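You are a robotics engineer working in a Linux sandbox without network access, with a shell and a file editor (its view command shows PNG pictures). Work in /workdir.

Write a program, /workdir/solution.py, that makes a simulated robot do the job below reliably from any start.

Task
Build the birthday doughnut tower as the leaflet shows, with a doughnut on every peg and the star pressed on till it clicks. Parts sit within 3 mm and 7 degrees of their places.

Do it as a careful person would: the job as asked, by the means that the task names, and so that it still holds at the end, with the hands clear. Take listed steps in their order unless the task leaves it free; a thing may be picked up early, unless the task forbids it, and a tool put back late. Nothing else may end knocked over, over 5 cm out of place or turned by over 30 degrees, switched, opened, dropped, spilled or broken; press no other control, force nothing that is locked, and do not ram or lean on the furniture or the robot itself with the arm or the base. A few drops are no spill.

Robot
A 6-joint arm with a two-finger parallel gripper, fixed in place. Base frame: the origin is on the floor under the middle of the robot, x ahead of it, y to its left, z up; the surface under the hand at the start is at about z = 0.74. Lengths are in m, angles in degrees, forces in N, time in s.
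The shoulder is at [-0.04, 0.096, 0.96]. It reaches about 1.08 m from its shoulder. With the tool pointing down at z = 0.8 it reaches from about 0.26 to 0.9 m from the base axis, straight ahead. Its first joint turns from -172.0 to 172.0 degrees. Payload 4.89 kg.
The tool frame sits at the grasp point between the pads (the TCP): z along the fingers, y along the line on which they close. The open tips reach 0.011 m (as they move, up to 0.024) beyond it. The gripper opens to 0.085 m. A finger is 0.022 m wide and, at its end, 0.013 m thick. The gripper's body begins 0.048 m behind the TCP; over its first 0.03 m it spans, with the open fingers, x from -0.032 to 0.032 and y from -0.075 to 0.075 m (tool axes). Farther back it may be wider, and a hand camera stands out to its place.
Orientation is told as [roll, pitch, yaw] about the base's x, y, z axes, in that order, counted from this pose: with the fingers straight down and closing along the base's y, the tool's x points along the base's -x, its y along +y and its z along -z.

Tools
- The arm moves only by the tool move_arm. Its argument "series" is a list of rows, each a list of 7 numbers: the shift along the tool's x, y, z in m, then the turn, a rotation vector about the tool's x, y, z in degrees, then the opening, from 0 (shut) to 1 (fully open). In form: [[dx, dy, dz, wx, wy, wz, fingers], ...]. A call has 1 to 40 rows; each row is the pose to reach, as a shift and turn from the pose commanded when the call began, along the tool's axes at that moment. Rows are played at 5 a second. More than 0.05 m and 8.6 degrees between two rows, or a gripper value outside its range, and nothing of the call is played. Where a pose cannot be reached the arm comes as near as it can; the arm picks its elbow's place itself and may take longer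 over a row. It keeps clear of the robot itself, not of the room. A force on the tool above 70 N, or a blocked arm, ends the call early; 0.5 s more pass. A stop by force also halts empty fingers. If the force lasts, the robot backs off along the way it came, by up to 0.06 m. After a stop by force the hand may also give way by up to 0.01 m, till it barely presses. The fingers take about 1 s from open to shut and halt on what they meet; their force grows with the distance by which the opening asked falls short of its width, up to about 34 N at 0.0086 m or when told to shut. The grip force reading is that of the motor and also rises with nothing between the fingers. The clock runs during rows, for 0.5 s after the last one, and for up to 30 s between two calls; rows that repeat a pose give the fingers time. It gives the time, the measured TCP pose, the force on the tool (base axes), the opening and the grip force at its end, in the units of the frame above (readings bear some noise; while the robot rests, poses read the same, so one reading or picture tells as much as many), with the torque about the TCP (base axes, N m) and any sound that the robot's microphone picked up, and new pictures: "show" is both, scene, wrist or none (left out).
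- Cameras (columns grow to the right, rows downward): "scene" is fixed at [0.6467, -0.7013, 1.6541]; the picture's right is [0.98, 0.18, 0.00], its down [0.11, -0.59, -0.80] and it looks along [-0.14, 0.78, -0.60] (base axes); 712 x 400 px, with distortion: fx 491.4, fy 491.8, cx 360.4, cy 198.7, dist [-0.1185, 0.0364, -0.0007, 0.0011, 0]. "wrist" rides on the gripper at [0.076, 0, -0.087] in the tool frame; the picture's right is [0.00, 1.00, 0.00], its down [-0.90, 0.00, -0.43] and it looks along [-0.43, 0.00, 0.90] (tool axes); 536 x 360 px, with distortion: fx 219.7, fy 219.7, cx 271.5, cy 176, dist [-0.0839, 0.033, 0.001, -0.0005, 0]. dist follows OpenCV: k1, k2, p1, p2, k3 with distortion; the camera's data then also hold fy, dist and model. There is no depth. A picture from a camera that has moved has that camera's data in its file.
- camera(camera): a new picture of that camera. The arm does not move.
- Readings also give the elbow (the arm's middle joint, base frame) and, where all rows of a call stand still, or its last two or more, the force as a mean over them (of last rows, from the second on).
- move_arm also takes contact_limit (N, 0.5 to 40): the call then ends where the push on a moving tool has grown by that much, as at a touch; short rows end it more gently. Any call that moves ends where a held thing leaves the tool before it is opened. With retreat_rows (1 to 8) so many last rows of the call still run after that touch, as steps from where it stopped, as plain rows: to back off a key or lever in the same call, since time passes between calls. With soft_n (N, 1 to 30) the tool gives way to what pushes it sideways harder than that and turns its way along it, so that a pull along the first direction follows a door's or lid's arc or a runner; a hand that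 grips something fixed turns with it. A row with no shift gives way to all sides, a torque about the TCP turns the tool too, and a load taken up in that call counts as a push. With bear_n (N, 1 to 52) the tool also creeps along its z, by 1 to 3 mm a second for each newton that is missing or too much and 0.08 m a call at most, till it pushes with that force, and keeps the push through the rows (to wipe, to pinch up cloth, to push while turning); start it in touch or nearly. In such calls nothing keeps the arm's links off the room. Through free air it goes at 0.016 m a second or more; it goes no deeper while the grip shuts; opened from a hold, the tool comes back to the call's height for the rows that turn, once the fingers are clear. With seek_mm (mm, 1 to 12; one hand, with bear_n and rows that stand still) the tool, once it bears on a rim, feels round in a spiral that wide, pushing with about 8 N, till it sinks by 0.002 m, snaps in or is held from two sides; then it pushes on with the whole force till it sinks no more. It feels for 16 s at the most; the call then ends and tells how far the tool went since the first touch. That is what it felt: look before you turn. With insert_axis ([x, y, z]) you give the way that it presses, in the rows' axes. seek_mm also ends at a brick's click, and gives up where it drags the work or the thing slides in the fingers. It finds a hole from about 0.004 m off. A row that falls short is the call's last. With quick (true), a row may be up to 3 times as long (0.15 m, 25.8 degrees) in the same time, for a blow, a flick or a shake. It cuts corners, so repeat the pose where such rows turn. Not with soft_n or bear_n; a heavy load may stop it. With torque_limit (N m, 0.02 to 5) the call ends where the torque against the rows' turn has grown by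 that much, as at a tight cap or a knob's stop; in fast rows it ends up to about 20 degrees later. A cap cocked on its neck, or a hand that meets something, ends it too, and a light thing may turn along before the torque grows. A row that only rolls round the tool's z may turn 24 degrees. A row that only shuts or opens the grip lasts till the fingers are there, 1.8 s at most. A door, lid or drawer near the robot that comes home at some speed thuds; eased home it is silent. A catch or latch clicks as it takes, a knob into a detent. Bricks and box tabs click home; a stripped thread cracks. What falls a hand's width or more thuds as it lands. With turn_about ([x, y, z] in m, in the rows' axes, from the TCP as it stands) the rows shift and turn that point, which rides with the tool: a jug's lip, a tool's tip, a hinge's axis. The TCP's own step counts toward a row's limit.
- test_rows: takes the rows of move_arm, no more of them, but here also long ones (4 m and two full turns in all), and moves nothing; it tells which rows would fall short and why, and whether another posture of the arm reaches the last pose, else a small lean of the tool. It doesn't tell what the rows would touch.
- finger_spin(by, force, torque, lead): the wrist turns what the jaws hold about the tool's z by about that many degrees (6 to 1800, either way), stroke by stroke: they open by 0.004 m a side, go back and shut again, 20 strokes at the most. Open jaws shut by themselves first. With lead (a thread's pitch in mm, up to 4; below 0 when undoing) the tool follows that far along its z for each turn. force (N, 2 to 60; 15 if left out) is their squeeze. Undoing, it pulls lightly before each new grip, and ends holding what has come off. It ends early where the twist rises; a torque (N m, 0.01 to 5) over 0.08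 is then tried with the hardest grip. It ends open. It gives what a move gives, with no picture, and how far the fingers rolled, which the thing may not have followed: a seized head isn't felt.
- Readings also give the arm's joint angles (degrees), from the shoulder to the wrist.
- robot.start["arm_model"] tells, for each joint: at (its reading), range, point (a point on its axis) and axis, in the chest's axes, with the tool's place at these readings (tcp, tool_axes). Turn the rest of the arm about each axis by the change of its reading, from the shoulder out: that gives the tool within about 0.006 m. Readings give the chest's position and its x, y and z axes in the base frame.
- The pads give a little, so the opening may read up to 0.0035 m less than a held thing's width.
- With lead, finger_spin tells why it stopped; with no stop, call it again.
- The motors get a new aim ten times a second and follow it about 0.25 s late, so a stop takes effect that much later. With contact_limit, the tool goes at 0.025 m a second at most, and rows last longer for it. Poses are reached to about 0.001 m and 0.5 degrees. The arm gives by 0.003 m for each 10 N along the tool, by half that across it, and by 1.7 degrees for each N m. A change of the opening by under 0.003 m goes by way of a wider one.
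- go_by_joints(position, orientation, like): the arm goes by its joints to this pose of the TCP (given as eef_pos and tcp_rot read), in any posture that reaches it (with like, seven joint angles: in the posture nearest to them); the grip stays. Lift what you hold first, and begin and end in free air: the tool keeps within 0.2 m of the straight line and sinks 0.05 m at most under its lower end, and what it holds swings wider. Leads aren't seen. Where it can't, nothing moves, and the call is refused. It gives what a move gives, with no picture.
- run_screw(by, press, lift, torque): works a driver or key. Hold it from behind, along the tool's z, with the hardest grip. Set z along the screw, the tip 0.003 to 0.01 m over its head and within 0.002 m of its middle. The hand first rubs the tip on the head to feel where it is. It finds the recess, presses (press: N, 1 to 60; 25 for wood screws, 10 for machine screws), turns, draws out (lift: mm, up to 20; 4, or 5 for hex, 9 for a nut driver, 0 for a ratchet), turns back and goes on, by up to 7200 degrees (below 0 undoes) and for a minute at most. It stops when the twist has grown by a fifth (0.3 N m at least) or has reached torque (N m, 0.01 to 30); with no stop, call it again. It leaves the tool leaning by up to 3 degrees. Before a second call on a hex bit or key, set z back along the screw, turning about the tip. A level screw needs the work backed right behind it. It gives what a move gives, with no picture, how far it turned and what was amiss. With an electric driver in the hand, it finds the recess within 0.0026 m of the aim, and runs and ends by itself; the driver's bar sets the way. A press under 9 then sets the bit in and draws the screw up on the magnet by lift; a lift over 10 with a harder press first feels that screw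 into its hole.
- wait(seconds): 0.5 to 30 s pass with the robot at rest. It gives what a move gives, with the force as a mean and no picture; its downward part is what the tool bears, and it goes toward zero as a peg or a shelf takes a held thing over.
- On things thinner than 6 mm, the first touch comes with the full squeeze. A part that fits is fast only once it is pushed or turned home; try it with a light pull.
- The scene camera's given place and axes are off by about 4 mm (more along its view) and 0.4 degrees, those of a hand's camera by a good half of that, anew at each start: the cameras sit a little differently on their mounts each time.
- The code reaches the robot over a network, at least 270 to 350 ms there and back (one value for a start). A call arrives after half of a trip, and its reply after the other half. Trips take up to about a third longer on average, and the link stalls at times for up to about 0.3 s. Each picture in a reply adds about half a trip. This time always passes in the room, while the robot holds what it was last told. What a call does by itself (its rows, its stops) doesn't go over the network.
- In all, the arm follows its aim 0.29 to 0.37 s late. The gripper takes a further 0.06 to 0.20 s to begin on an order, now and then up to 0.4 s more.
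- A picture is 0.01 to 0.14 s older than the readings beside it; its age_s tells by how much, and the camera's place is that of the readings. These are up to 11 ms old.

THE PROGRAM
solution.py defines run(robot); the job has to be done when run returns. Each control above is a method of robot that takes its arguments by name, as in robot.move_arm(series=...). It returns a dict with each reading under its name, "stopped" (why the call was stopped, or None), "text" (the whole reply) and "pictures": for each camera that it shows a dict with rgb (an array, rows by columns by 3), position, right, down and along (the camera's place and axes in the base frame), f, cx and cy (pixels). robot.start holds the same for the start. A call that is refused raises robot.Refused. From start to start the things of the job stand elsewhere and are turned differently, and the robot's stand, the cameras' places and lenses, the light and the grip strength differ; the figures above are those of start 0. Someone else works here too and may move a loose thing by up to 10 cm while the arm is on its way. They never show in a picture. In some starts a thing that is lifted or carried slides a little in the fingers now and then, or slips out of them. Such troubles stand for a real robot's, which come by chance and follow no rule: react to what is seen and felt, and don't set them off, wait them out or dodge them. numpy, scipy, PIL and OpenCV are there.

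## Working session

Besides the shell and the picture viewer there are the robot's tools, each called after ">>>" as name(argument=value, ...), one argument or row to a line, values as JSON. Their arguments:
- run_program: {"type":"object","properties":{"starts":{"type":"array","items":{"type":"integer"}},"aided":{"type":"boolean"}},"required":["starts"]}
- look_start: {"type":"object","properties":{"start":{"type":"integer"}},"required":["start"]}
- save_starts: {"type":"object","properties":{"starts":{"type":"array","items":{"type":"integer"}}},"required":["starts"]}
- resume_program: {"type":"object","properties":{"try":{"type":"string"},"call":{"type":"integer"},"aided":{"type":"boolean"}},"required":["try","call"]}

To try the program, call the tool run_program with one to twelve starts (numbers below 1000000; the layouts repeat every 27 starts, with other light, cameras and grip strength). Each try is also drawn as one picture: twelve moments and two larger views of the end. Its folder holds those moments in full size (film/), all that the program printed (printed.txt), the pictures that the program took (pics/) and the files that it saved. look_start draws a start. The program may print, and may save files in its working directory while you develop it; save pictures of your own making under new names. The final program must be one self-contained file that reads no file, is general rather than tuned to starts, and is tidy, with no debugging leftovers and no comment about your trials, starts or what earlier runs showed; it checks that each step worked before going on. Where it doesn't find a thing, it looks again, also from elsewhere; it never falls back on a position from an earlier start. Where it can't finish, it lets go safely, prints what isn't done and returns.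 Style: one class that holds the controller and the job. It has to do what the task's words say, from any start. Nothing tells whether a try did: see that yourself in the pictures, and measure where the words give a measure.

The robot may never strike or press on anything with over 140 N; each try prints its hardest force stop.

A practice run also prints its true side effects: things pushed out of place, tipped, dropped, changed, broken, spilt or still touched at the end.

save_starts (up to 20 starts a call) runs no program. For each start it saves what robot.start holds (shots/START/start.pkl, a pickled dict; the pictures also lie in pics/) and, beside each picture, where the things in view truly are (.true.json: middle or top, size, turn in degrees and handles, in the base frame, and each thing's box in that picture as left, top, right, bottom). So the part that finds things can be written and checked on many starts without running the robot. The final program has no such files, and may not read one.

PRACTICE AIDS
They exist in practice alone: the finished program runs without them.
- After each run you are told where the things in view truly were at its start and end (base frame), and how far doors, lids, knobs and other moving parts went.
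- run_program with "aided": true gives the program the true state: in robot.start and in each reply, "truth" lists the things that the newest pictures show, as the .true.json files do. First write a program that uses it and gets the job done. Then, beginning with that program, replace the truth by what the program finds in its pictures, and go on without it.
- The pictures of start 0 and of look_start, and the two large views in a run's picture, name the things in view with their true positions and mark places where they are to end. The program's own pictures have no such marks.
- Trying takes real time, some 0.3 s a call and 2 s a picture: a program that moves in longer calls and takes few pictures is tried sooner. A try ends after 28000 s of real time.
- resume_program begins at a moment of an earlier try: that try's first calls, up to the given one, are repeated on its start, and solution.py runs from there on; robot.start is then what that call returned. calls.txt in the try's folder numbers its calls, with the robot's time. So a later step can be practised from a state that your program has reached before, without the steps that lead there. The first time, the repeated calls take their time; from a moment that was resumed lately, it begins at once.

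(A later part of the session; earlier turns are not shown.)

```bash
cd /workdir && cat src/d_scene.py src/e_plan.py
```

```text
def calibrate(base, views):
    """Fits the base's pose together with how the camera sits on its mount, and gives both."""
    leeway = (50, 50, 1, 0.001, 0.001, 20, 8, 8, 8, 0.5, 0.5, 0.5)
    base = moved(base, shift(*base.pose[:2, 3], TABLE_Z) @ turn(0, 0, yaw_of(base.pose)))
    mount, total = np.eye(4), np.zeros(12)
    for reach in (8, 6, 4, 3, 2, 2):
        for view in views:
            view.pose = view.given @ mount
        equations = np.vstack([edge_equations(view, base, (), reach) for view in views])
        step = solve_edges(equations, equations[:, 2:], leeway, total, reach)
        base, mount, total = nudged(base, step), mount @ shift(step[6:9] * MM) @ turn(step[9:]), total + step
    return base, mount


# ---------------------------------------------------------------- maps of the table
# A chart is a square grid in the base frame's x and y; its columns run along x and its rows along y.

def make_chart(centre, reach, cell):
    return Record(centre=centre, reach=reach, origin=centre[:2] - reach, cell=cell, size=int(2 * reach / cell))


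def read_chart(chart, image, points):
    cells = np.clip(np.rint((points[..., :2] - chart.origin) / chart.cell).astype(int), 0, chart.size - 1)
    return image[cells[..., 1], cells[..., 0]]


def blend(chart, z, views, images, steepness):
    """An image for each view, laid onto a level plane and averaged in favour of the views that look straight down."""
    total, weights = 0, 1e-6
    axis = np.arange(chart.size, dtype=np.float32) * chart.cell
    for view, image in zip(views, images):
        corner = np.r_[chart.origin, z] - view.pose[:3, 3]
        lens = [[view.focal, 0, view.centre[0]], [0, view.focal, view.centre[1]], [0, 0, 1]]
        mapping = lens @ view.pose[:3, :3].T @ np.c_[np.eye(3)[:, :2] * chart.cell, corner]
        image, clear = (cv2.warpPerspective(source, mapping, (chart.size, chart.size),
                                            flags=cv2.INTER_LINEAR | cv2.WARP_INVERSE_MAP)
                        for source in (image, view.clear))
        x, y, drop = axis + np.float32(corner[0]), axis[:, None] + np.float32(corner[1]), np.float32(corner[2])
        ahead = x * view.pose[0, 2] + y * view.pose[1, 2] + drop * view.pose[2, 2] > 0.03
        weight = (clear * ahead * (drop ** 2 / (x * x + y * y + drop ** 2)) ** (steepness / 2))[..., None]
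        total, weights = total + image.reshape(*clear.shape, -1) * weight, weights + weight
    return np.squeeze(total / weights).astype(np.float32)


def ring_scores(chart, image, inner, outer):
    """How evenly a circle of the inner radius is brighter than one of the outer radius (mm)."""
    def at(radius, angle):
        return np.roll(image, -np.rint(heading(angle)[1::-1] * radius * MM / chart.cell).astype(int), (0, 1))

    return np.mean([np.clip((at(inner, a) - at(outer, a)) / 25, -1, 1) for a in range(0, 360, 15)], 0)


# Marks that lead to parts. A pale ring: its radii (mm, inside and outside), its height, and the middle above it.
RINGS = {'base': ([(116, 130)], 16, 0), 'middle plate': ([(76, 89)], 6, 0), 'top plate': ([(27, 39)], 18, 26),
         'white': ([(17, 31), (17, 0)], 20, -8)}
MARKS = {'base': ['base'], 'middle plate': ['middle plate'], 'top plate': ['top plate', 'gold'], 'star': ['red'],
         'long pillar': ['gold'], 'short pillar': ['gold'], **{kind: [kind, 'dough'] for kind in DOUGHNUTS}}
LOOKALIKES = {'middle plate': ['plate'], 'top plate': ['gold', 'plate', 'white', 'dough'], 'star': ['red', 'pink'],
              'long pillar': ['gold', 'dough'], 'short pillar': ['gold', 'dough'],
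              'chocolate': ['dough', *DOUGHNUTS], 'pink': ['dough', 'red', *DOUGHNUTS],
              'white': ['dough', 'plate', *DOUGHNUTS]}


def unexplained(view, paint, known):
    """The view's tint of a paint, without what the known things account for."""
    image = tint(view, paint).copy()
    for shape in silhouettes(view, known):
        if shape.paint == paint:
            cv2.fillConvexPoly(image, shape.corners.round().astype(np.int32), 0)
    return image


def seeds(mark, views, chart, highest, known=()):
    """The places where a mark suggests a part's middle, best first. Parts may rest up to highest above the table."""
    if mark in RINGS:
        rings, height, rise = RINGS[mark]
        heights = TABLE_Z + height * MM + np.arange(0.003, highest + 0.004, 0.012)
        images = [blend(chart, z, views, [view.rgb[..., 2].copy() for view in views], 6) for z in heights]
        votes = np.array([np.min([ring_scores(chart, image, *ring) for ring in rings], 0) for image in images])
        heights, blur = heights + rise * MM, 3 * MM
    else:
        tall, images = mark in ('gold', 'red'), [unexplained(view, mark, known) for view in views]
        heights = TABLE_Z + np.arange(0.012, highest + (0.055 if tall else 0.03), 0.008)
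        votes = np.array([blend(chart, z, views, images, 3) for z in heights])
        blur = (5 if tall else 14) * MM
    votes = ndimage.gaussian_filter(votes, (0.6, blur / chart.cell, blur / chart.cell), mode='nearest')
    best = votes.max(0)
    peaks = np.argwhere((best == ndimage.maximum_filter(best, int(0.024 / chart.cell))) & (best > 0.05))
    return [np.r_[chart.origin + chart.cell * np.array([column, row]), heights[votes[:, row, column].argmax()]]
            for row, column in sorted(map(tuple, peaks), key=lambda peak: -best[peak])[:40]]


def best_views(views, point, most=4):
    """The views that show the point largest."""
    def size(view):
        offset = point - view.pose[:3, 3]
        around = project(view, point + 0.015 * np.array([heading(a) for a in (0, 90, 180, 270)]))
        seen = sample(view.clear, around[None]).mean() * (offset @ view.pose[:3, 2] > 0.03)
        return seen * -offset[2] / (offset @ offset)

    return [view for view in sorted(views, key=size, reverse=True)[:most] if size(view) > 0.5]


def find_base(views, chart):
    trials = [search('base', seed, best_views(views, seed), tumbled=False)
              for seed in seeds('base', views, make_chart(chart.centre, chart.reach, 3 * MM), 0)[:3]]
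    return max((trial for trial in trials if trial.score > 0.3), key=lambda trial: trial.score, default=None)


def best_turn(base, views):
    """The base turned to match its pegs, and then, by eighths of a turn, its square stud."""
    def best(thing, angles, leeway):
        trials = [fit(moved(thing, thing.pose @ turn(0, 0, angle)), views, leeway) for angle in angles]
        return max(trials, key=lambda trial: trial.score)

    stud = best(base, range(0, 45, 5), (3, 3, 1, 0, 0, 3))
    stud.solids = base.solids[1:2]
    return moved(base, best(stud, (0, 45), (0.3, 0.3, 0, 0, 0, 0)).pose)


def square_up(base, table):
    """The base turned by quarters, so that its x is nearest to the table's length."""
    yaw = yaw_of(table) + 90 + wrap(yaw_of(base.pose) - yaw_of(table), 90)
    return moved(base, shift(base.pose[:3, 3]) @ turn(0, 0, yaw))


def straight_edges(chart, image):
    """Long straight edges in a map: (one end, other end, step in brightness across)."""
    found = cv2.createLineSegmentDetector().detect(np.clip(image, 0, 255).astype(np.uint8))[0]
    edges = []
    for ends in [] if found is None else found.reshape(-1, 2, 2) * chart.cell + chart.origin:
        along = ends[1] - ends[0]
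        if np.linalg.norm(along) > 0.06:
            line, across = np.linspace(*ends, 20), along[::-1] * [1, -1] / np.linalg.norm(along) * 0.015
            sides = [np.median(read_chart(chart, image, line + sign * across)) for sign in (1, -1)]
            edges.append((*ends, abs(sides[0] - sides[1]) * (min(sides) > 5)))
    return edges


LEAFLET_WIDTH, LEAFLET_LENGTH = 0.42, 0.3


def raised_points(views):
    """Marks that two views agree on, which lie well above the table."""
    sift, points = cv2.SIFT_create(contrastThreshold=0.015), []
    marks = [sift.detectAndCompute(np.clip(view.rgb.mean(2), 0, 255).astype(np.uint8), view.clear.astype(np.uint8))
             for view in views]
    for (one, (keys, looks)), (two, (other_keys, other_looks)) in combinations(zip(views, marks), 2):
        if min(len(keys), len(other_keys)) < 2:
            continue
        for match, second in cv2.BFMatcher().knnMatch(looks, other_looks, k=2):
            if match.distance < 0.8 * second.distance:
                rays = np.array([view.pose[:3, :3] @ np.r_[(key.pt - view.centre) / view.focal, 1]
                                 for view, key in ((one, keys[match.queryIdx]), (two, other_keys[match.trainIdx]))])
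                eyes = np.array([one.pose[:3, 3], two.pose[:3, 3]])
                depths = np.linalg.lstsq(rays.T * [1, -1], eyes[1] - eyes[0], rcond=None)[0]
                ends = eyes + rays * depths[:, None]
                baseline = np.linalg.norm(np.cross(eyes[1] - eyes[0], rays[0] / np.linalg.norm(rays[0])))
                if depths.min() > 0.1 and baseline > 0.08 and np.linalg.norm(ends[0] - ends[1]) < 3 * MM:
                    points.append(ends.mean(0))
    points = np.reshape(points, (-1, 3))
    return points[points[:, 2] > TABLE_Z + 0.02]


def find_leaflet(views):
    """The leaning leaflet and the foot that it stands on, as solids; none if it isn't seen."""
    points, best = raised_points(views), np.empty((0, 3))
    random = np.random.default_rng(0)
    for _ in range(600 if len(points) > 12 else 0):
        a, b, c = points[random.choice(len(points), 3, replace=False)]
        normal = np.cross(b - a, c - a)
        normal /= np.linalg.norm(normal) + 1e-12
        near = points[abs((points - a) @ normal) < 5 * MM]
        if 0.25 < abs(normal[2]) < 0.75 and len(near) > len(best):
            best = near
    if len(best) < 12:
        return []
    for _ in range(3):
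        normal = np.linalg.svd(best - best.mean(0), full_matrices=False)[2][2]
        normal *= np.sign(normal[2])
        across = np.cross(UP, normal) / np.linalg.norm(normal[:2])
        near = (abs((points - best.mean(0)) @ normal) < 5 * MM) & (abs((points - best.mean(0)) @ across) < 0.3)
        best = points[near]
    slope = np.cross(normal, across)
    foot = best.mean(0) - slope * (best[:, 2].mean() - TABLE_Z) / slope[2]
    sides = leaflet_sides(views, foot + across * np.percentile((best - foot) @ across, (1, 99)).mean(), across, slope)
    sheets = ((slope * (LEAFLET_LENGTH + 0.012), -8 * MM * normal), (np.cross(UP, across) * 0.2, 5 * MM * UP))
    return [solid([side + along + depth for side in sides for along in (0, length) for depth in (0, thickness)])
            for length, thickness in sheets]


def leaflet_sides(views, middle, across, slope):
    """The two ends of the leaflet's foot, a little apart from its edges, which are brighter than their ground."""
    aside = np.arange(-0.03, 0.03, MM)
    lines = middle + aside[:, None, None] * across + np.linspace(0.02, LEAFLET_LENGTH - 0.02, 40)[:, None] * slope
    contrast = np.zeros(len(aside))
    for view, side in product(views, (-across, across)):
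        inner, outer = (project(view, lines + side * (LEAFLET_WIDTH / 2 + step)) for step in (-2 * MM, 2 * MM))
        drop = sample(layers(view, 'plate'), inner)[..., 0] - sample(layers(view, 'plate'), outer)[..., 0]
        contrast += (drop.clip(-30, 30) * sample(view.clear, inner) * sample(view.clear, outer)).sum(1)
    return [middle + across * (aside[contrast.argmax()] + side * (LEAFLET_WIDTH / 2 + 2 * MM)) for side in (-1, 1)]


def find_table(edges, robot_at):
    """The table's frame, from its front edge against the dark floor: x runs inwards and y to the left."""
    one, two, _ = max(edges, key=lambda edge: np.linalg.norm(edge[1] - edge[0]) * edge[2])
    inward = (two - one)[::-1] * [1, -1]
    inward *= np.sign(inward @ (one - robot_at[:2]))
    return shift(*one, TABLE_Z) @ turn(0, 0, np.degrees(np.arctan2(inward[1], inward[0])))


def find_wall(chart, brightness, table, leftmost):
    """How far left (table frame) the hand may go: up to the dark seam at the wall's foot, or just past the things."""
    across = leftmost + np.arange(0.015, 0.33, 0.002)
    lines = apply(table, block(np.linspace(0.04, 0.5, 40), across, (0,))).reshape(40, -1, 3)
    seen = read_chart(chart, brightness, lines)
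    seam = np.median(np.minimum(seen[:, :-24], seen[:, 24:]) - seen[:, 12:-12], 0)
    return across[12 + seam.argmax()] if seam.max() > 4 else leftmost + 0.06


def walls(table, left):
    """The wall on the left, the one behind the table, and the room under the ceiling that a shelf may take."""
    return [solid(apply(table, block(*spans))) for spans in (((-0.3, 1), (left - 0.01, left + 0.3), (0, 1)),
                                                             ((0.68, 1), (-2, 2), (0, 1)),
                                                             ((0.48, 1), (-2, 2), (0.61, 1)))]


def regions(chart, mask, least_area):
    """The convex outlines (base x and y) of a mask's large patches."""
    mask = cv2.morphologyEx(mask.astype(np.uint8), cv2.MORPH_OPEN, np.ones((7, 7)))
    return [cv2.convexHull(patch)[:, 0] * chart.cell + chart.origin
            for patch in cv2.findContours(mask, cv2.RETR_EXTERNAL, cv2.CHAIN_APPROX_SIMPLE)[0]
            if cv2.contourArea(patch) * chart.cell ** 2 > least_area]


def find_clutter(chart, picture):
    """Large blue, green and purple things, as mounds of a hand's height."""
    red, green, blue = cv2.split(picture)
    return [solid([(*(corner + inward * (patch.mean(0) - corner)), TABLE_Z + z)
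                   for corner in patch for inward, z in ((0, 0), (0, 0.06), (0.35, 0.1))])
            for patch in regions(chart, np.maximum(green, blue) > 1.25 * red + 10, 0.004)]


def find_relief(chart, picture, edges):
    """How high the low things rise over the table: the wooden board, and rims along straight edges."""
    def cells(points):
        return np.rint((np.array(points) - chart.origin) / chart.cell).astype(np.int32)

    relief = np.zeros(picture.shape[:2], np.float32)
    for edge in edges:
        cv2.polylines(relief, [cells(edge[:2])], False, 0.012, 3)
    red, green, blue = cv2.split(picture)
    for patch in regions(chart, (red > 1.3 * blue) & (green > 1.15 * blue) & (green > 90), 0.01):
        cv2.fillConvexPoly(relief, cells(patch), 0.009)
    return relief


# ---------------------------------------------------------------- the arm and its paths

SHOULDER = np.array([0.06, 0, 0.96])
UPPER_ARM, FOREARM, SIDE_STEP, WRIST_STEP, HAND_LENGTH = 0.425, 0.392, 0.134, 0.1, 0.242
LONGEST_SPAN = 0.808
CEILING = 1.14
# The ways to vary a path, plainest first: its rise, its bulge away from the robot, and the tool's straightening.
DETOURS = sorted(product(np.arange(0, 0.34, 0.02), (0, 0.07, -0.07, 0.14, -0.14, -0.21), (0, 0.9)),
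                 key=lambda way: way[0] + abs(way[1]) / 2.5 + way[2] / 15)
# How far a part is pushed, and how far behind it the fingers come down.
PUSH, RUN_UP = 0.05, 6 * MM
DRIFTS = [np.zeros(3), *[heading(angle) * slope for slope in (0.15, 0.4) for angle in range(0, 360, 45)]]


def posture(poses):
    """For each tool pose: the angle of the arm's last joint, balls that cover the arm, and its slack.

    The slack falls from 1 to 0 as the arm nears one of its limits, or its elbow the pole behind it.
    """
    across, along = poses[:, :3, 0], poses[:, :3, 2]
    wrist = poses[:, :3, 3] - HAND_LENGTH * along - SHOULDER
    radius = np.hypot(wrist[:, 0], wrist[:, 1])
    bearing = np.arctan2(wrist[:, 1], wrist[:, 0]) - np.arcsin(np.minimum(SIDE_STEP / radius, 1))
    side = np.c_[-np.sin(bearing), np.cos(bearing), 0 * bearing]
    spread = np.linalg.norm(np.cross(along, side), axis=1) + 1e-9
    step = np.cross(along, side) / spread[:, None]
    end = wrist - WRIST_STEP * step - SIDE_STEP * side
    span = np.linalg.norm(end, axis=1, keepdims=True)
    share = (UPPER_ARM ** 2 - FOREARM ** 2 + span ** 2) / (2 * span)
    elbow = (end * share + np.cross(end, side) * np.sqrt(np.maximum(UPPER_ARM ** 2 - share ** 2, 0))) / span
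    roll = np.degrees(np.arctan2((np.cross(across, step) * along).sum(1), -(across * step).sum(1)))
    centres = SHOULDER + np.stack([wrist, end + SIDE_STEP * side, end + SIDE_STEP * side / 2,
                                   *[end + (elbow - end) * k / 5 for k in range(6)],
                                   *[elbow * k / 5 + SIDE_STEP * side for k in (3, 4, 5)]], 1)
    bend = np.degrees(np.arctan2((np.cross(end - elbow, step) * side).sum(1), ((end - elbow) * step).sum(1)))
    off_pole = np.cross(elbow, side)[:, 2] + 0.105 - 0.17 * np.maximum(bearing - 1.3, 0)
    slack = np.min([(LONGEST_SPAN - span[:, 0]) / 0.04, (span[:, 0] - 0.24) / 0.05, (radius - 0.29) / 0.05,
                    off_pole / 0.03, (166 - abs(roll)) / 25, (150 - abs(wrap(bend + 13))) / 25,
                    (spread - 0.45) / 0.2], 0).clip(max=1)
    return Record(roll=roll, slack=slack, balls=np.concatenate([centres, np.full((*centres.shape[:2], 1), 0.07)], -1))


def bearing_of(point):
    return np.degrees(np.arctan2(point[1] - SHOULDER[1], point[0] - SHOULDER[0]))


def raised(pose, rise):
    """The pose lifted, and moved in or out as far as the arm's limits ask."""
    aside = np.array(sorted(range(-120, 121, 5), key=abs)) * MM
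    poses = np.repeat(pose[None], len(aside), 0)
    poses[:, :3, 3] += aside[:, None] * heading(bearing_of(pose[:3, 3])) + UP * np.clip(CEILING - pose[2, 3], 0, rise)
    return poses[np.argmax(posture(poses).slack > 0)]


def backed_off(tools, distance, slant=0.0):
    """Tool poses moved as nearly upwards as they can go between the open jaws, or slanting back along the fingers."""
    way = (UP - tools[..., 2:3, 1] * tools[..., :3, 1]) * (1 - slant) - tools[..., :3, 2] * slant
    tools = tools.copy()
    tools[..., :3, 3] += distance * way / np.linalg.norm(way, axis=-1, keepdims=True)
    return tools


def clearance(poses, balls, solids):
    """At each pose, the least gap that the arm and the balls on its tool keep from the solids and the table's rims."""
    body = np.concatenate([carried(poses, balls), posture(poses).balls], 1)
    return np.minimum(gaps(body, solids).min(1), (body[..., 2] - body[..., 3]).min(1) - TABLE_Z - 0.012)


def drift_from(pose, balls, solids, margin):
    """The least shift per rise by which the tool, going up from a pose, gains the margin from what stands beside it."""
    rises = np.array([0.04, 0.08, 0.12, 0.16])
    poses = np.array([raised(shift(drift * rise) @ pose, rise) for drift in DRIFTS for rise in rises])
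    spare = clearance(poses, balls, solids).reshape(len(DRIFTS), -1) - margin * rises / 0.15
    return DRIFTS[spare.min(1).clip(max=0).argmax()]


def find_route(start, goal, balls, solids, margin, table=None):
    """The lowest free way as tool poses (up and across, down), or None. Given a table, it keeps off its front edge."""
    ends = np.array([start, goal])
    tight, least_slack = min(clearance(ends, balls, solids).min(), 4 * MM) - 2 * MM, min(posture(ends).slack.min(), 0)
    outward = heading(bearing_of(ends[:, :3, 3].mean(0)))
    twist = wrap(bearing_of(goal[:3, 3]) - bearing_of(start[:3, 3])) - np.diff(posture(ends).roll)[0]
    drifts = [drift_from(end, balls, solids, margin) for end in ends]
    for rise, bulge, straighten in DETOURS:
        over_start, over_goal = (raised(shift(drift * rise) @ end, rise) for end, drift in zip(ends, drifts))
        legs = [glide(start, over_start), glide(over_start, over_goal, 0.03, 6.5, twist, bulge * outward, straighten),
                glide(over_goal, goal)]
        route = np.concatenate([legs[0], [over_start], legs[1], [over_goal], legs[2]])
        arm, inside = posture(route), np.ones(1) if table is None else (np.linalg.inv(table) @ route)[:, 0, 3]
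        if (arm.slack.min() > least_slack - 0.03 and abs(np.diff(arm.roll)).max() < 45
                and inside.min() > min(inside[0], inside[-1], 0.1) - 0.02):
            gap = clearance(route, balls, solids)
            if gap.min() > tight and gap[len(legs[0]):-len(legs[2])].min() > margin:
                return np.split(route, [-len(legs[2])])
    return None


def find_vantages(point, distance, count, balls, solids):
    """Free tool poses whose camera looks at the point from well apart directions, in the order of the wrist's turn."""
    sight = turn(0, -CAMERA_LEAN, 0)[:3, 2]
    choices = np.array(list(product((1, 1.25, 1.55, 1.9), (-15, 0, 15, 30, 45), range(0, 360, 20))))
    poses = np.array([shift(point) @ aim(yaw, tilt) @ shift(-CAMERA_AT - far * distance * sight)
                      for far, tilt, yaw in choices])
    arm, sights = posture(poses), poses[:, :3, :3] @ sight
    lines = point - sights[:, None] * np.arange(0.04, distance, 0.02)[:, None]
    hidden = gaps(np.concatenate([lines, np.full((*lines.shape[:2], 1), 0.01)], -1), solids).min(1) < 0
    cost = 2 * choices[:, 0] + abs(choices[:, 1] - 5) / 45 + abs(arm.roll) / 250 + 1.5 * hidden
    cost[(arm.slack < 0.2) | (clearance(poses, balls, solids) < 0.025)] = np.inf
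    chosen = []
    while len(chosen) < count and np.isfinite(cost.min()):
        chosen.append(cost.argmin())
        cost = cost + 3 * ramp(-np.linalg.norm(sights - sights[chosen[-1]], axis=1), -0.8, 0)
    return poses[sorted(chosen, key=lambda index: arm.roll[index])]


def crowding(gap, enough):
    """The cost of coming closer than enough."""
    return np.where(gap > 1 * MM, 4 * ramp(-gap, -enough, 0) ** 2, np.inf)


def rate_holds(tools, part, width, manners, solids, ground, limit):
    """For each tool pose that holds the part: the cost of coming and going there, and the number of the best manner.

    A manner is the opening beyond the part's width, the slant of the way, and its cost; ground gives the height
    of the low things. Costs above the limit may be given as endless.
    """
    arm, shut = posture(tools), hand_balls(round(width / MM))
    floor = np.clip(corners_of(part)[:, 2].min(), TABLE_Z, TABLE_Z + 0.012)
    lowest = (tools[:, 2, :3] @ shut[:, :3].T - shut[:, 3]).min(1) + tools[:, 2, 3]
    plain = crowding(lowest - floor, 4.5 * MM) + 2 * (1 + tools[:, 2, 2]) + abs(arm.roll) / 400
    plain[(arm.slack <= 0) | (tools[:, 2, 2] > 0.05) | (abs(tools[:, 2, 1]) > 0.75)] = np.inf
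    if (plain < limit).any():
        plain[plain < limit] += crowding(gaps(carried(tools[plain < limit], shut), solids, 0.01), 4 * MM).max(1)
    costs, own = np.full((len(manners), len(tools)), np.inf), solids_of([part])
    enough = np.array([2.5] * len(own) + [5 if piece.paint == 'plate' else 10 for piece in solids] + [1]) * MM
    stops = np.linspace(0, STAND_OFF, 13)
    for row, (extra, slant, cost) in enumerate(manners):
        usable = plain + cost + 1.5 * (1 - arm.slack) ** 2 < np.minimum(costs.min(0), limit)
        if usable.any() and width + extra <= FULL_OPENING:
            way = np.concatenate([backed_off(tools[usable], stop, slant * (stop > 0.015)) for stop in stops])
            hand, arms = carried(way, hand_balls(round((width + extra) / MM))), posture(way)
            gap = gaps(np.concatenate([hand, arms.balls], 1), own + solids, 0.01)
            gap, low = gap.reshape(len(stops), usable.sum(), -1).min(0), hand[:usable.sum()]
            slack = arms.slack.reshape(len(stops), -1).min(0)
            smooth = np.ptp(arms.roll.reshape(len(stops), -1), axis=0) < 45
            strain = np.where((slack > 0) & smooth, 1.5 * (1 - slack) ** 2, np.inf)
            overlap = ramp((ground(low[..., :3]) - low[..., 2] + low[..., 3]).max(1), -3 * MM, 2 * MM)
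            costs[row, usable] = plain[usable] + cost + strain + crowding(gap, enough).max(1) + 1.5 * overlap
    return costs.min(0), costs.argmin(0)


def find_push(part, solids, table, ground):
    """The pose of the shut hand behind a part and the level stroke that best gets it into the open, or None."""
    def freedom(offset):
        there = moved(part, shift(offset + 4 * MM * UP) @ part.pose)
        from_edge = apply(np.linalg.inv(table), middle_of(there)[None])[0, 0]
        return min(gap_between(there, solids), 0.04) + 2 * min(from_edge, 0.05)

    def cost_at(tools, among):
        arm = posture(tools)
        gap = gaps(np.concatenate([carried(tools, balls), arm.balls], 1), among, 0.01).min(1)
        return np.where(arm.slack > 0.1, crowding(gap, 6 * MM), np.inf) + tools[:, 2, 2]

    corners, middle, balls, pushes = corners_of(part), middle_of(part), hand_balls(5), []
    aims = np.array([aim(yaw, tilt) for yaw in range(0, 360, 15) for tilt in (0, 15, 30)])
    tips = apply(aims, balls[balls[:, 2] > 0, :3])
    for way in map(heading, range(0, 360, 15)):
        gains = [freedom(way * far) - freedom(0 * way) for far in (0.015, 0.03, PUSH)]
        if min(gains) < -2 * MM or gains[-1] < 3 * MM:
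            continue
        behind = ((corners - middle) @ way).min() - RUN_UP - ((tips - tips.mean(1, keepdims=True)) @ way).max(1)
        stroke, tools = way * (RUN_UP + PUSH), aims.copy()
        floor = max(corners[:, 2].min(), ground(np.linspace(middle - stroke, middle + stroke, 30)).max())
        tools[:, :3, 3] = middle - tips.mean(1) + np.outer(behind, way)
        tools[:, 2, 3] = floor + 4 * MM - tips[..., 2].min(1)
        costs = np.max([cost_at(shift(move) @ tools, among) for share in np.linspace(0, 1, 6) for move, among in (
            (share * STAND_OFF * UP, solids + solids_of([part])), (share * stroke, solids),
            (stroke + share * STAND_OFF * UP, solids))], 0)
        pushes.append(Record(tool=tools[costs.argmin()], way=way, cost=costs.min() - 100 * gains[-1]))
    return min((push for push in pushes if np.isfinite(push.cost)), key=lambda push: push.cost, default=None)
```

```bash
cd /workdir && cat t54.py t55.py t56.py; ls runs | tail -15; cat stress_tail.py
```

```text
# sheet of wrist pictures by call number:  RUN:n,n,n RUN:n,n ...
from lib import *
T=[]
for a in sys.argv[1:]:
    name,ns=a.split(':'); r=Run(name)
    for n in map(int,ns.split(',')):
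        n=min(r.pic,key=lambda k:abs(k-n))
        im=cv2.imread(r.pic[n]); h,w=im.shape[:2]; im=im[10:330,w//2-190:w//2+190].copy(); cv2.putText(im,f'{name[-4:]} {n}',(4,20),0,.6,(0,255,0),2); T.append(im)
sheet(T,4)
# offline take_stock debugging: RUN n,n,n kind x,y reach
from lib import *
r=Run(sys.argv[1]); ns=list(map(int,sys.argv[2].split(','))); kind=sys.argv[3].replace('_',' ')
b=r.builder(ns[-1]); views=[r.view(n) for n in ns]
c=np.r_[np.array(list(map(float,sys.argv[4].split(','))))/1000,TABLE_Z+.02]; reach=float(sys.argv[5])
print('lacking',{k:b.lacking(k) for k in STEPS if b.lacking(k)})
for t in r.truth(ns[-1]):
    if kind_of(t)==kind: print('true',np.array(t['centre'])*1000,t['tilt'])
hi=b.highest_rest(c,reach); chart=make_chart(c,reach,3*MM); out=[]
for mark in MARKS[kind]:
    for s in seeds(mark,views,chart,hi,b.things)[:10]:
        ok=b.is_vacant(kind,s) and bool(best_views(views,s))
        if ok:
            t0=time.time(); f=search(kind,s,best_views(views,s),b.things); out.append(f)
            print(mark,s*1000,'->',middle_of(f)*1000,'tilt %.0f score %.2f'%(tilt_of(f.pose),f.score),b.is_vacant(kind,middle_of(f)),'%.1fs'%(time.time()-t0))
        else: print(mark,s*1000,'taken')
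out.sort(key=lambda f:-f.score)
if out: sheet([draw(v,[f],360,z=2,others=b.things) for f in out[:2] for v in views],len(views))
# why no grasp: RUN n kind
from lib import *
r=Run(sys.argv[1]); n=int(sys.argv[2]); kind=sys.argv[3].replace('_',' ')
b=r.builder(min(k for k in r.snaps if k>n)); 
th=b.loose(kind)[0]; print(middle_of(th)*1000,'tilt',tilt_of(th.pose),'axis',th.pose[:3,2],'y',th.pose[:3,1],'r',np.linalg.norm((middle_of(th)-SHOULDER)[:2]),'base',b.things[0].pose[:3,3], 'low',corners_of(th)[:,2].min())
solids=b.obstacles(but=th); rows=[]
for g in grasps(kind):
    tools=th.pose@spins(kind)@g.pose
    arm=posture(tools); shut=hand_balls(round(g.width/MM))
    low=(tools[:,2,:3]@shut[:,:3].T-shut[:,3]).min(1)+tools[:,2,3]-np.clip(corners_of(th)[:,2].min(),TABLE_Z,TABLE_Z+.012)
    gap=gaps(carried(tools,shut),solids,.02).min(1)
    c,m=rate_holds(tools,th,g.width,PICKING,solids,b.ground,np.inf)
    for i,t in enumerate(tools):
        if t[2,2]<.05 and abs(t[2,1])<.75 and low[i]>-.002:
            rows.append((min(gap[i]*1e3,low[i]*1e3,arm.slack[i]*10),g.width*1e3,g.cost,180-tilt_of(t),t[2,1],arm.slack[i],arm.roll[i],low[i]*1e3,gap[i]*1e3,c[i]))
rows.sort(reverse=True); print('worst w cost tilt jawz slack roll low gap rate'); print(np.array(rows[:14])); print(len(rows),'finite',sum(np.isfinite(x[-1]) for x in rows))
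b.tier=list(range(len(STEPS[kind][1])))
for name,goals in (('goal',b.goals(kind)[0]),('up',b.resting_places(th,0)),('lying',b.resting_places(th,LYING.get(kind,0)))):
    p=b.plan(th,goals); print(name,len(goals),p and (p.grasp.cost,p.pick.cost,p.put.cost))

for k in range(4):
    t0=time.time(); p=find_push(th,solids,b.table,b.ground); print('push %.1fs'%(time.time()-t0),p and (p.tool[:3,3]*1000,180-tilt_of(p.tool),p.way,p.cost), 'inside',apply(np.linalg.inv(b.table),middle_of(th)[None]))
    if not p: break
    th.pose=shift(p.way*PUSH)@th.pose; ok=False
    for name,goals in (('goal',b.goals(kind)[0]),('up',b.resting_places(th,0)),('lying',b.resting_places(th,LYING.get(kind,0)))):
        p=b.plan(th,goals); print('  ',name,len(goals),p and (p.grasp.cost,p.pick.cost,p.put.cost)); ok|=bool(p)
    if ok: break
023_start3519
023_start3520
023_start3522
024_start3501
024_start3502
024_start3503
024_start3506
024_start3507
024_start3510
024_start3511
024_start3515
024_start3517
024_start3519
024_start3520
024_start3522

# ================================================================ STRESS (dev only): lets parts fall on purpose
CHANCE = {'star': (1, .25), 'top plate': (.55,), 'short pillar': (.55,), 'long pillar': (.4,), 'middle plate': (.4,), 'white': (.35, .35), 'pink': (.2,) * 4, 'chocolate': (.1,) * 8}
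DEV.cap, DEV.most, DEV.carries, DEV.rng, DEV.open_at = 4200, 22, {}, None, None
_play = TowerBuilder.play
def play(self, poses, opening=None, **options):
    if DEV.rng is None: DEV.rng = np.random.default_rng(int(abs(np.sum(self.robot.start['eef_pos']) * 1e4 + self.robot.start['pictures']['wrist']['f'] * 1e3)))
    if self.held and len(poses) > 9 and not options:
        kind = self.held.kind; i = DEV.carries[kind] = DEV.carries.get(kind, -1) + 1
        if i < len(CHANCE[kind]) and DEV.rng.random() < CHANCE[kind][i]:
            k = int(DEV.rng.integers(0, len(poses))); a = max(k - 5, 0)
            if a: _play(self, poses[:a])
            part, self.held, DEV.open_at, DEV.wide = self.held, None, k - a, self.width + .008
            _play(self, poses[a:k + 3]); DEV.open_at = None
            _play(self, [self.command])
            say('DROPPED', kind, 'row', k, len(poses), self.tool[:3, 3] * 1000, 'to tower %.0f' % (np.hypot(*(self.tool - self.things[0].pose)[:2, 3]) * 1000))
            self.lost, DEV.push = moved(part, self.tool @ part.pose), kind if k % 3 == 0 else None
            raise RuntimeError(f'the {kind} slipped out of the fingers')
    return _play(self, poses, opening, **options)
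TowerBuilder.play = play
DEV.push, _advance = None, TowerBuilder.advance
def advance(self, kind):
    new = [t for t in self.loose(kind) if t.sure and not self.lost and DEV.push == kind]
    if new:
        DEV.push = None; t = min(new, key=lambda t: distance_between(t.pose, DEV.where))
        if gap_between(t, solids_of([self.tower()])) > 0 and self.push_free(t): return
    if self.lost: DEV.where = self.lost.pose
    return _advance(self, kind)
TowerBuilder.advance = advance
```

```bash
cd /workdir && python t54.py 024_start3519:418,420,422,424,426,428,430 024_start3507:690,697,705,720,740 && cp v/a.png v/b.png && python t55.py 024_start3519 424,426,428,430 short_pillar 543,341 .22
```

```text
lacking {'short pillar': 1}
true [565. 331. 839.] 61
gold [566. 331. 832.] -> [565.61 324.75 839.2 ] tilt 66 score 0.50 True 1.2s
gold [518. 319. 896.] -> [535.51 316.5  886.99] tilt 73 score 0.12 True 1.2s
gold [596. 268. 896.] -> [584.09 269.16 887.06] tilt 93 score 0.24 True 0.4s
gold [758. 304. 832.] -> [744.37 288.64 825.09] tilt 0 score 0.05 True 0.3s
gold [542. 415. 896.] -> [540.68 419.76 886.03] tilt 66 score 0.05 True 0.9s
gold [626. 328. 752.] -> [620.72 335.8  757.23] tilt 69 score 0.00 False 2.1s
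gold [611. 178. 752.] -> [601.05 191.39 758.12] tilt 110 score 0.06 True 2.1s
gold [593. 217. 752.] -> [596.97 219.58 764.32] tilt 0 score 0.04 True 1.7s
gold [458. 376. 784.] -> [468.4  359.89 787.87] tilt 114 score 0.10 True 1.6s
gold [521. 361. 752.] -> [531.98 341.45 775.46] tilt 104 score 0.00 False 1.5s
```

View /workdir/v/b.png

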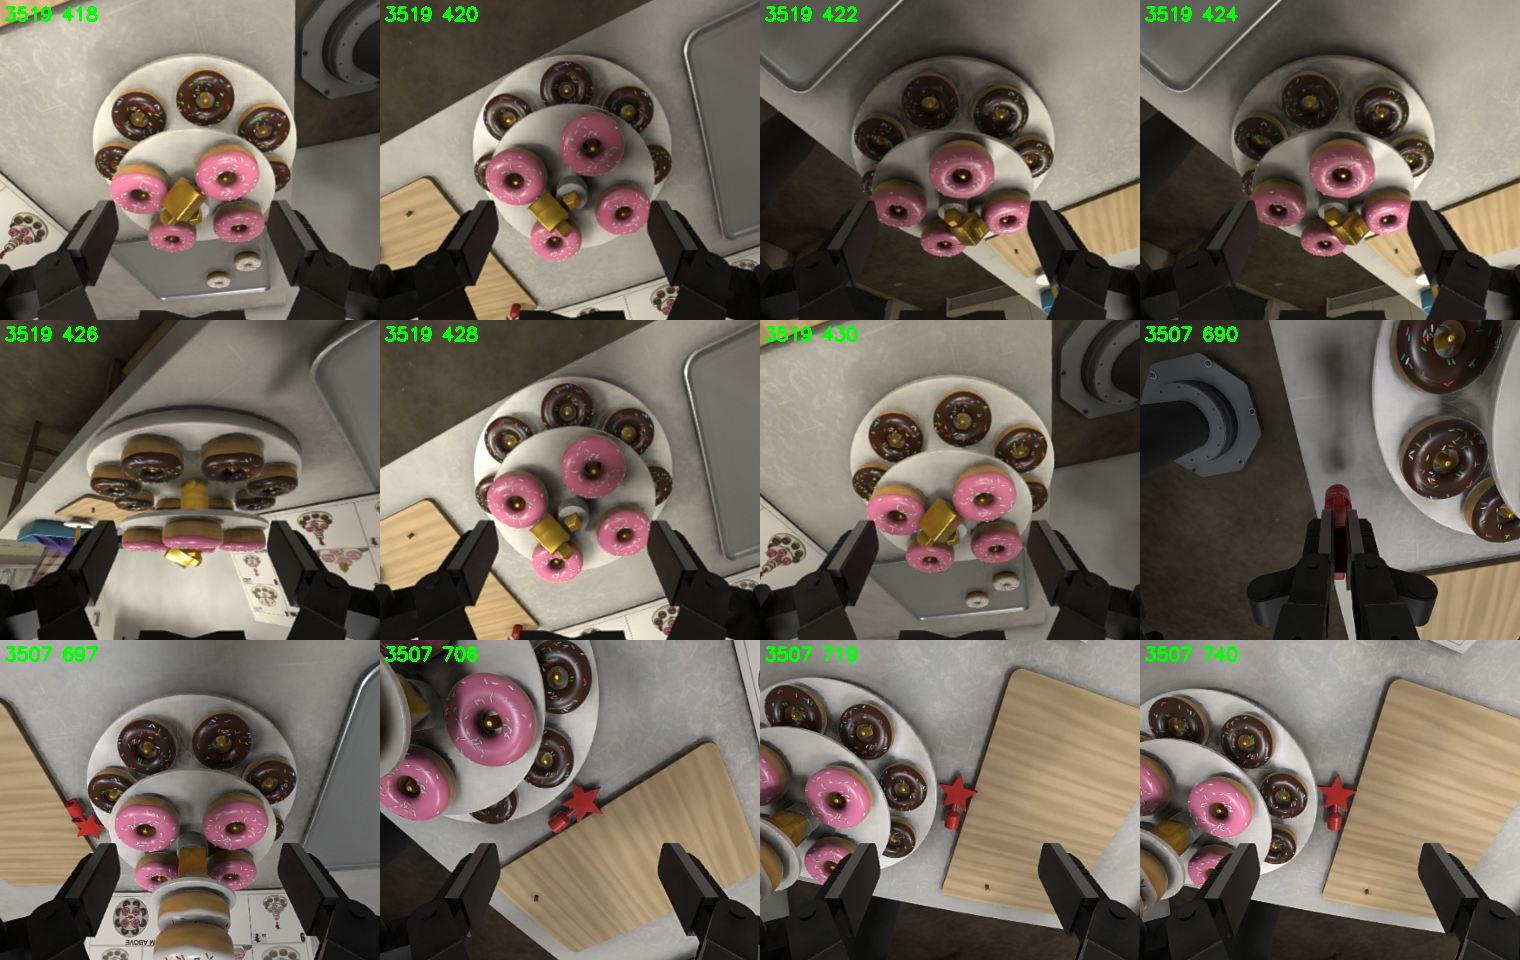

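```bash
cd /workdir && ls runs/024_start3519 && grep -n -A40 "DROPPED short" runs/024_start3519/printed.txt | cut -c1-200 | head -60; echo ------; grep -n -A70 "DROPPED star" runs/024_start3507/printed.txt | cut -c1-200 | head -100
```

```text
calls.txt
dev.pkl
dev.txt
film
film.png
pics
printed.txt
solution.py
------
```

```bash
cd /workdir && sed -n 120,294p src/c_vision.py
```

```text
    steps = np.arange(-reach - 2.5, reach + 2.51, 0.25)
    strips = sample(layers(view, paint), pixels[:, None] + normals[:, None] * steps[:, None])
    steps, drop = steps[10:-10], (strips[:, 7:-13, 0] - strips[:, 13:-7, 0])
    suits = np.maximum(strips[:, :-20, 1], strips[:, 4:-16, 1])
    if paint in ('plate', 'white'):
        drop = np.maximum(drop, -SHADED * drop)
    else:
        suits *= 1 - 0.7 * np.minimum(strips[:, 20:, 1], strips[:, 18:-2, 1])
    peaks = np.zeros_like(drop)
    peaks[:, 1:-1] = drop[:, 1:-1] * ((drop[:, 1:-1] >= drop[:, 2:]) & (drop[:, 1:-1] >= drop[:, :-2]))
    best = (np.sqrt(np.maximum(peaks, 0)) * (0.3 + suits) / (1 + 0.5 * (steps / reach) ** 2)).argmax(1)
    rows = np.arange(len(best))
    crest = np.maximum(drop - 0.7 * drop[rows, best, None], 0) * (abs(steps - steps[best, None]) < 1.1) + 1e-9
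    return crest @ steps / crest.sum(1), ramp(peaks[rows, best], 2, 8) * (0.3 + 0.7 * suits[rows, best])


def edge_equations(view, thing, blockers, reach):
    """For each point of the outline: its miss, its weight, and how motions of thing and camera change the miss."""
    equations = [np.empty((0, 14))]
    for paint, (points, normals) in outline(view, thing, blockers).items():
        miss, weight = find_edges(view, paint, project(view, points), normals, reach)
        local = (points - view.pose[:3, 3]) @ view.pose[:3, :3]
        slope = np.c_[normals, -(normals * local[:, :2]).sum(1) / local[:, 2]] * view.focal / local[:, 2:]
        push = slope @ view.pose[:3, :3].T
        equations.append(np.c_[miss, weight, push * MM, np.radians(np.cross(points - middle_of(thing), push)),
                               -slope * MM, -np.radians(np.cross(local, slope))])
    return np.vstack(equations)


def solve_edges(equations, columns, leeway, so_far, reach):
    """The step (mm, degrees) that best meets the edges, held back by each freedom's leeway."""
    miss, step = equations[:, 0], np.zeros(len(leeway))
    spring = 1 / np.square(leeway)
    for width in (reach, reach / 2, reach / 3, reach / 4):
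        weight = equations[:, 1] / (1 + ((miss - columns @ step) / width) ** 2) ** 2
        weighted = columns.T * weight
        step = np.linalg.solve(weighted @ columns + np.diag(spring), weighted @ miss - spring * so_far)
    return step


def nudged(thing, step, axes=np.eye(3)):
    centre = middle_of(thing)
    return moved(thing, shift(centre + axes @ step[:3] * MM) @ turn(axes @ step[3:6]) @ shift(-centre) @ thing.pose)


def fit(thing, views, leeway, others=(), axes=np.eye(3), reaches=(5, 3, 2, 2)):
    """A copy of the thing, drawn onto the edges in the views. Leeway is in mm and degrees, along and about the axes.

    Its score is the share of the visible outline that the pictures bear out.
    """
    blockers, total = [silhouettes(view, others) for view in views], np.zeros(6)
    for reach in reaches:
        equations = np.vstack([np.empty((0, 14)),
                               *[edge_equations(view, thing, hiding, reach) for view, hiding in zip(views, blockers)]])
        columns = np.c_[equations[:, 2:5] @ axes, equations[:, 5:8] @ axes]
        step = solve_edges(equations, columns, np.maximum(leeway, 1e-3), total, reach)
        thing, total = nudged(thing, step, axes), total + step
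    tolerance = np.maximum(np.linalg.norm(equations[:, 2:5], axis=1), 0.9)
    support = equations[:, 1] * ramp(-abs(equations[:, 0] - columns @ step) / tolerance, -1.6, -0.8)
    thing.score = support.sum() / max(len(support), 15)
    return thing


def best_offset(thing, offsets, views):
    """Among shifts of the thing, the one whose outline best parts its paint from the ground."""
    total, count = np.zeros(len(offsets)), 1
    for view in views:
        gap = max(1.4, 2.5 * MM * view.focal / np.linalg.norm(middle_of(thing) - view.pose[:3, 3]))
        for paint, (points, normals) in outline(view, thing, spacing=2 * gap).items():
            pixels = project(view, points + offsets[:, None])
            inner, outer = (sample(layers(view, paint), pixels + side * gap * normals) for side in (-1, 1))
            total += (np.clip((inner[..., 0] - outer[..., 0]) / 25, -1, 1) * inner[..., 1]).sum(1)
            count += len(points)
    thing = moved(thing, shift(offsets[total.argmax()]) @ thing.pose)
    thing.score = total.max() / max(count, 12)
    return thing


@lru_cache(maxsize=None)
def resting_turns(kind, tumbled):
    """The ways in which a part stands; if tumbled, also those in which it leans or lies."""
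    yaws = {'base': range(0, 45, 5), 'middle plate': range(0, 90, 10), 'star': range(0, 180, 15),
            'long pillar': range(0, 90, 15), 'short pillar': range(0, 90, 15)}.get(kind, (0,))
    turns = [turn(0, 0, yaw) for yaw in yaws]
    leans = {'long pillar': (90,), 'middle plate': (12, 24, 36), 'short pillar': (70, 90, 110), 'star': (100,),
             'top plate': (20, 116), **dict.fromkeys(DOUGHNUTS, (25, 50, 80, 145, 175))}.get(kind, ())
    if tumbled:
        turns += [turn(0, 0, yaw) @ turn(lean, 0, 0)
                  for lean in leans for yaw in range(0, 360, 15 if 60 < lean < 120 else 30)]
    return turns


def icing_match(doughnut, views):
    """How well the faces in view show the doughnut's icing on its top and bare dough underneath."""
    total, weights = 0.0, 1e-6
    for view in views:
        sight = view.pose[:3, 3] - middle_of(doughnut)
        facing = sight @ doughnut.pose[:3, 2] / np.linalg.norm(sight)
        ring = np.array([heading(a) * radius + UP * (21 if facing > 0 else 1)
                         for a in range(0, 360, 30) for radius in (13, 16, 19, 22)]) * MM
        pixels = project(view, apply(doughnut.pose, ring))[None]
        weight = sample(view.clear, pixels) * facing ** 2
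        total += (sample(tint(view, doughnut.kind if facing > 0 else 'dough'), pixels) * weight).sum()
        weights += weight.sum()
    return total / weights


def settle(thing, views, others=(), leeway=5):
    """The thing fitted with all freedoms; it stays level unless the views speak against that."""
    best = fit(thing, views, np.multiply((1, 1, 1, 2, 2, 2), leeway), others)
    if tilt_of(best.pose) < 20:
        level = fit(moved(best, upright(best.pose)), views, np.multiply((1, 1, 1, 0, 0, 2), leeway), others)
        if tilt_of(best.pose) < 3 or level.score > best.score - 0.04:
            best = level
    if thing.kind in DOUGHNUTS:
        best.score *= ramp(icing_match(best, views), 0.08, 0.35)
    best.score *= ramp(corners_of(best)[:, 2].min() - TABLE_Z, -0.012, -0.004)
    return best


def second_opinion(thing, views, others):
    """The thing's score in the second best view. A lone view, or one that shows little of it, counts for less."""
    scores = []
    for view in views:
        visible, whole = (sum(len(points) for points, _ in outline(view, thing, blockers).values())
                          for blockers in (silhouettes(view, others), ()))
        scores.append(fit(thing, [view], np.zeros(6), others, reaches=(2,)).score * min(visible / (0.6 * whole + 1), 1))
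    return sorted(scores)[-2] if len(scores) > 1 else 0.7 * sum(scores)


def search(kind, seed, views, others=(), tumbled=True):
    """The best pose of a part whose middle is near the seed."""
    across = np.arange(-15, 16, 3) * MM
    offsets, trials = block(across, across, np.arange(-8, 9, 4) * MM), []
    for rotation in resting_turns(kind, tumbled):
        thing = make_thing(kind, shift(seed) @ rotation @ shift(0, 0, -MIDDLE[kind] * MM))
        thing.pose[2, 3] += max(0, TABLE_Z + 8 * MM - corners_of(thing)[:, 2].min())
        trials.append(best_offset(thing, offsets, views))
    trials.sort(key=lambda trial: -trial.score)
    best = max((fit(trial, views, (5, 5, 5, 10, 10, 10), others) for trial in trials[:9]), key=lambda one: one.score)
    if kind in DOUGHNUTS and tumbled:
        flipped = moved(best, best.pose @ shift(0, 0, 23 * MM) @ turn(180, 0, 0))
        if icing_match(flipped, views) > icing_match(best, views) + 0.2:
            best = flipped
    if kind == 'middle plate' and tilt_of(best.pose) > 4:
        spun = [moved(best, best.pose @ turn(0, 0, angle)) for angle in range(0, 90, 6)]
        best = max((fit(trial, views, (2, 2, 2, 2, 2, 2), others) for trial in spun), key=lambda one: one.score)
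    best = settle(best, views, others)
    best.score = min(best.score, second_opinion(best, views, others))
    return best


def find_in_hand(held, view):
    """The held part as the view shows it. It stays midway between the pads, and can only sink or pivot there."""
    jaws = view.tool[:3, 1]
    level = np.cross(UP, jaws) / np.linalg.norm(np.cross(UP, jaws))
    axes = np.c_[level, jaws, np.cross(level, jaws)]
    leeway = (0.15, 1, 2, 0.2, 0.5, 3 if held.kind == 'middle plate' else 0.2)
    trials = [fit(nudged(held, np.array([0, 0, sunk, 0, 0, 0]), axes), [view], leeway, axes=axes, reaches=(4, 3, 2))
              for sunk in range(0, max(LONG_SLIDE.get(held.kind, 0), 12) + 1, 3)]
    seen = max(trials, key=lambda one: one.score - min(20 * np.linalg.norm(middle_of(one) - middle_of(held)), 0.15))
    return moved(seen, shift(jaws * (jaws @ (middle_of(held) - middle_of(seen)))) @ seen.pose)


def find_again(tower, views):
    """The best pose of a tower that was pushed along the table."""
    def spun(thing, angles, steps):
        offsets = block(steps * MM, steps * MM, (0,))
        trials = [best_offset(moved(thing, thing.pose @ turn(0, 0, angle)), offsets, views) for angle in angles]
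        return sorted(trials, key=lambda trial: -trial.score)

    rough = spun(tower, range(-24, 25, 8), np.arange(-120, 121, 4))[0]
    closer = spun(rough, range(-90, 90, 3), np.arange(-6, 7, 3))[:6]
    trials = [fit(trial, views, (5, 5, 0, 0, 0, 3)) for trial in closer]
    return max(trials, key=lambda one: one.score - abs(wrap(yaw_of(one.pose) - yaw_of(tower.pose))) / 3000)
```

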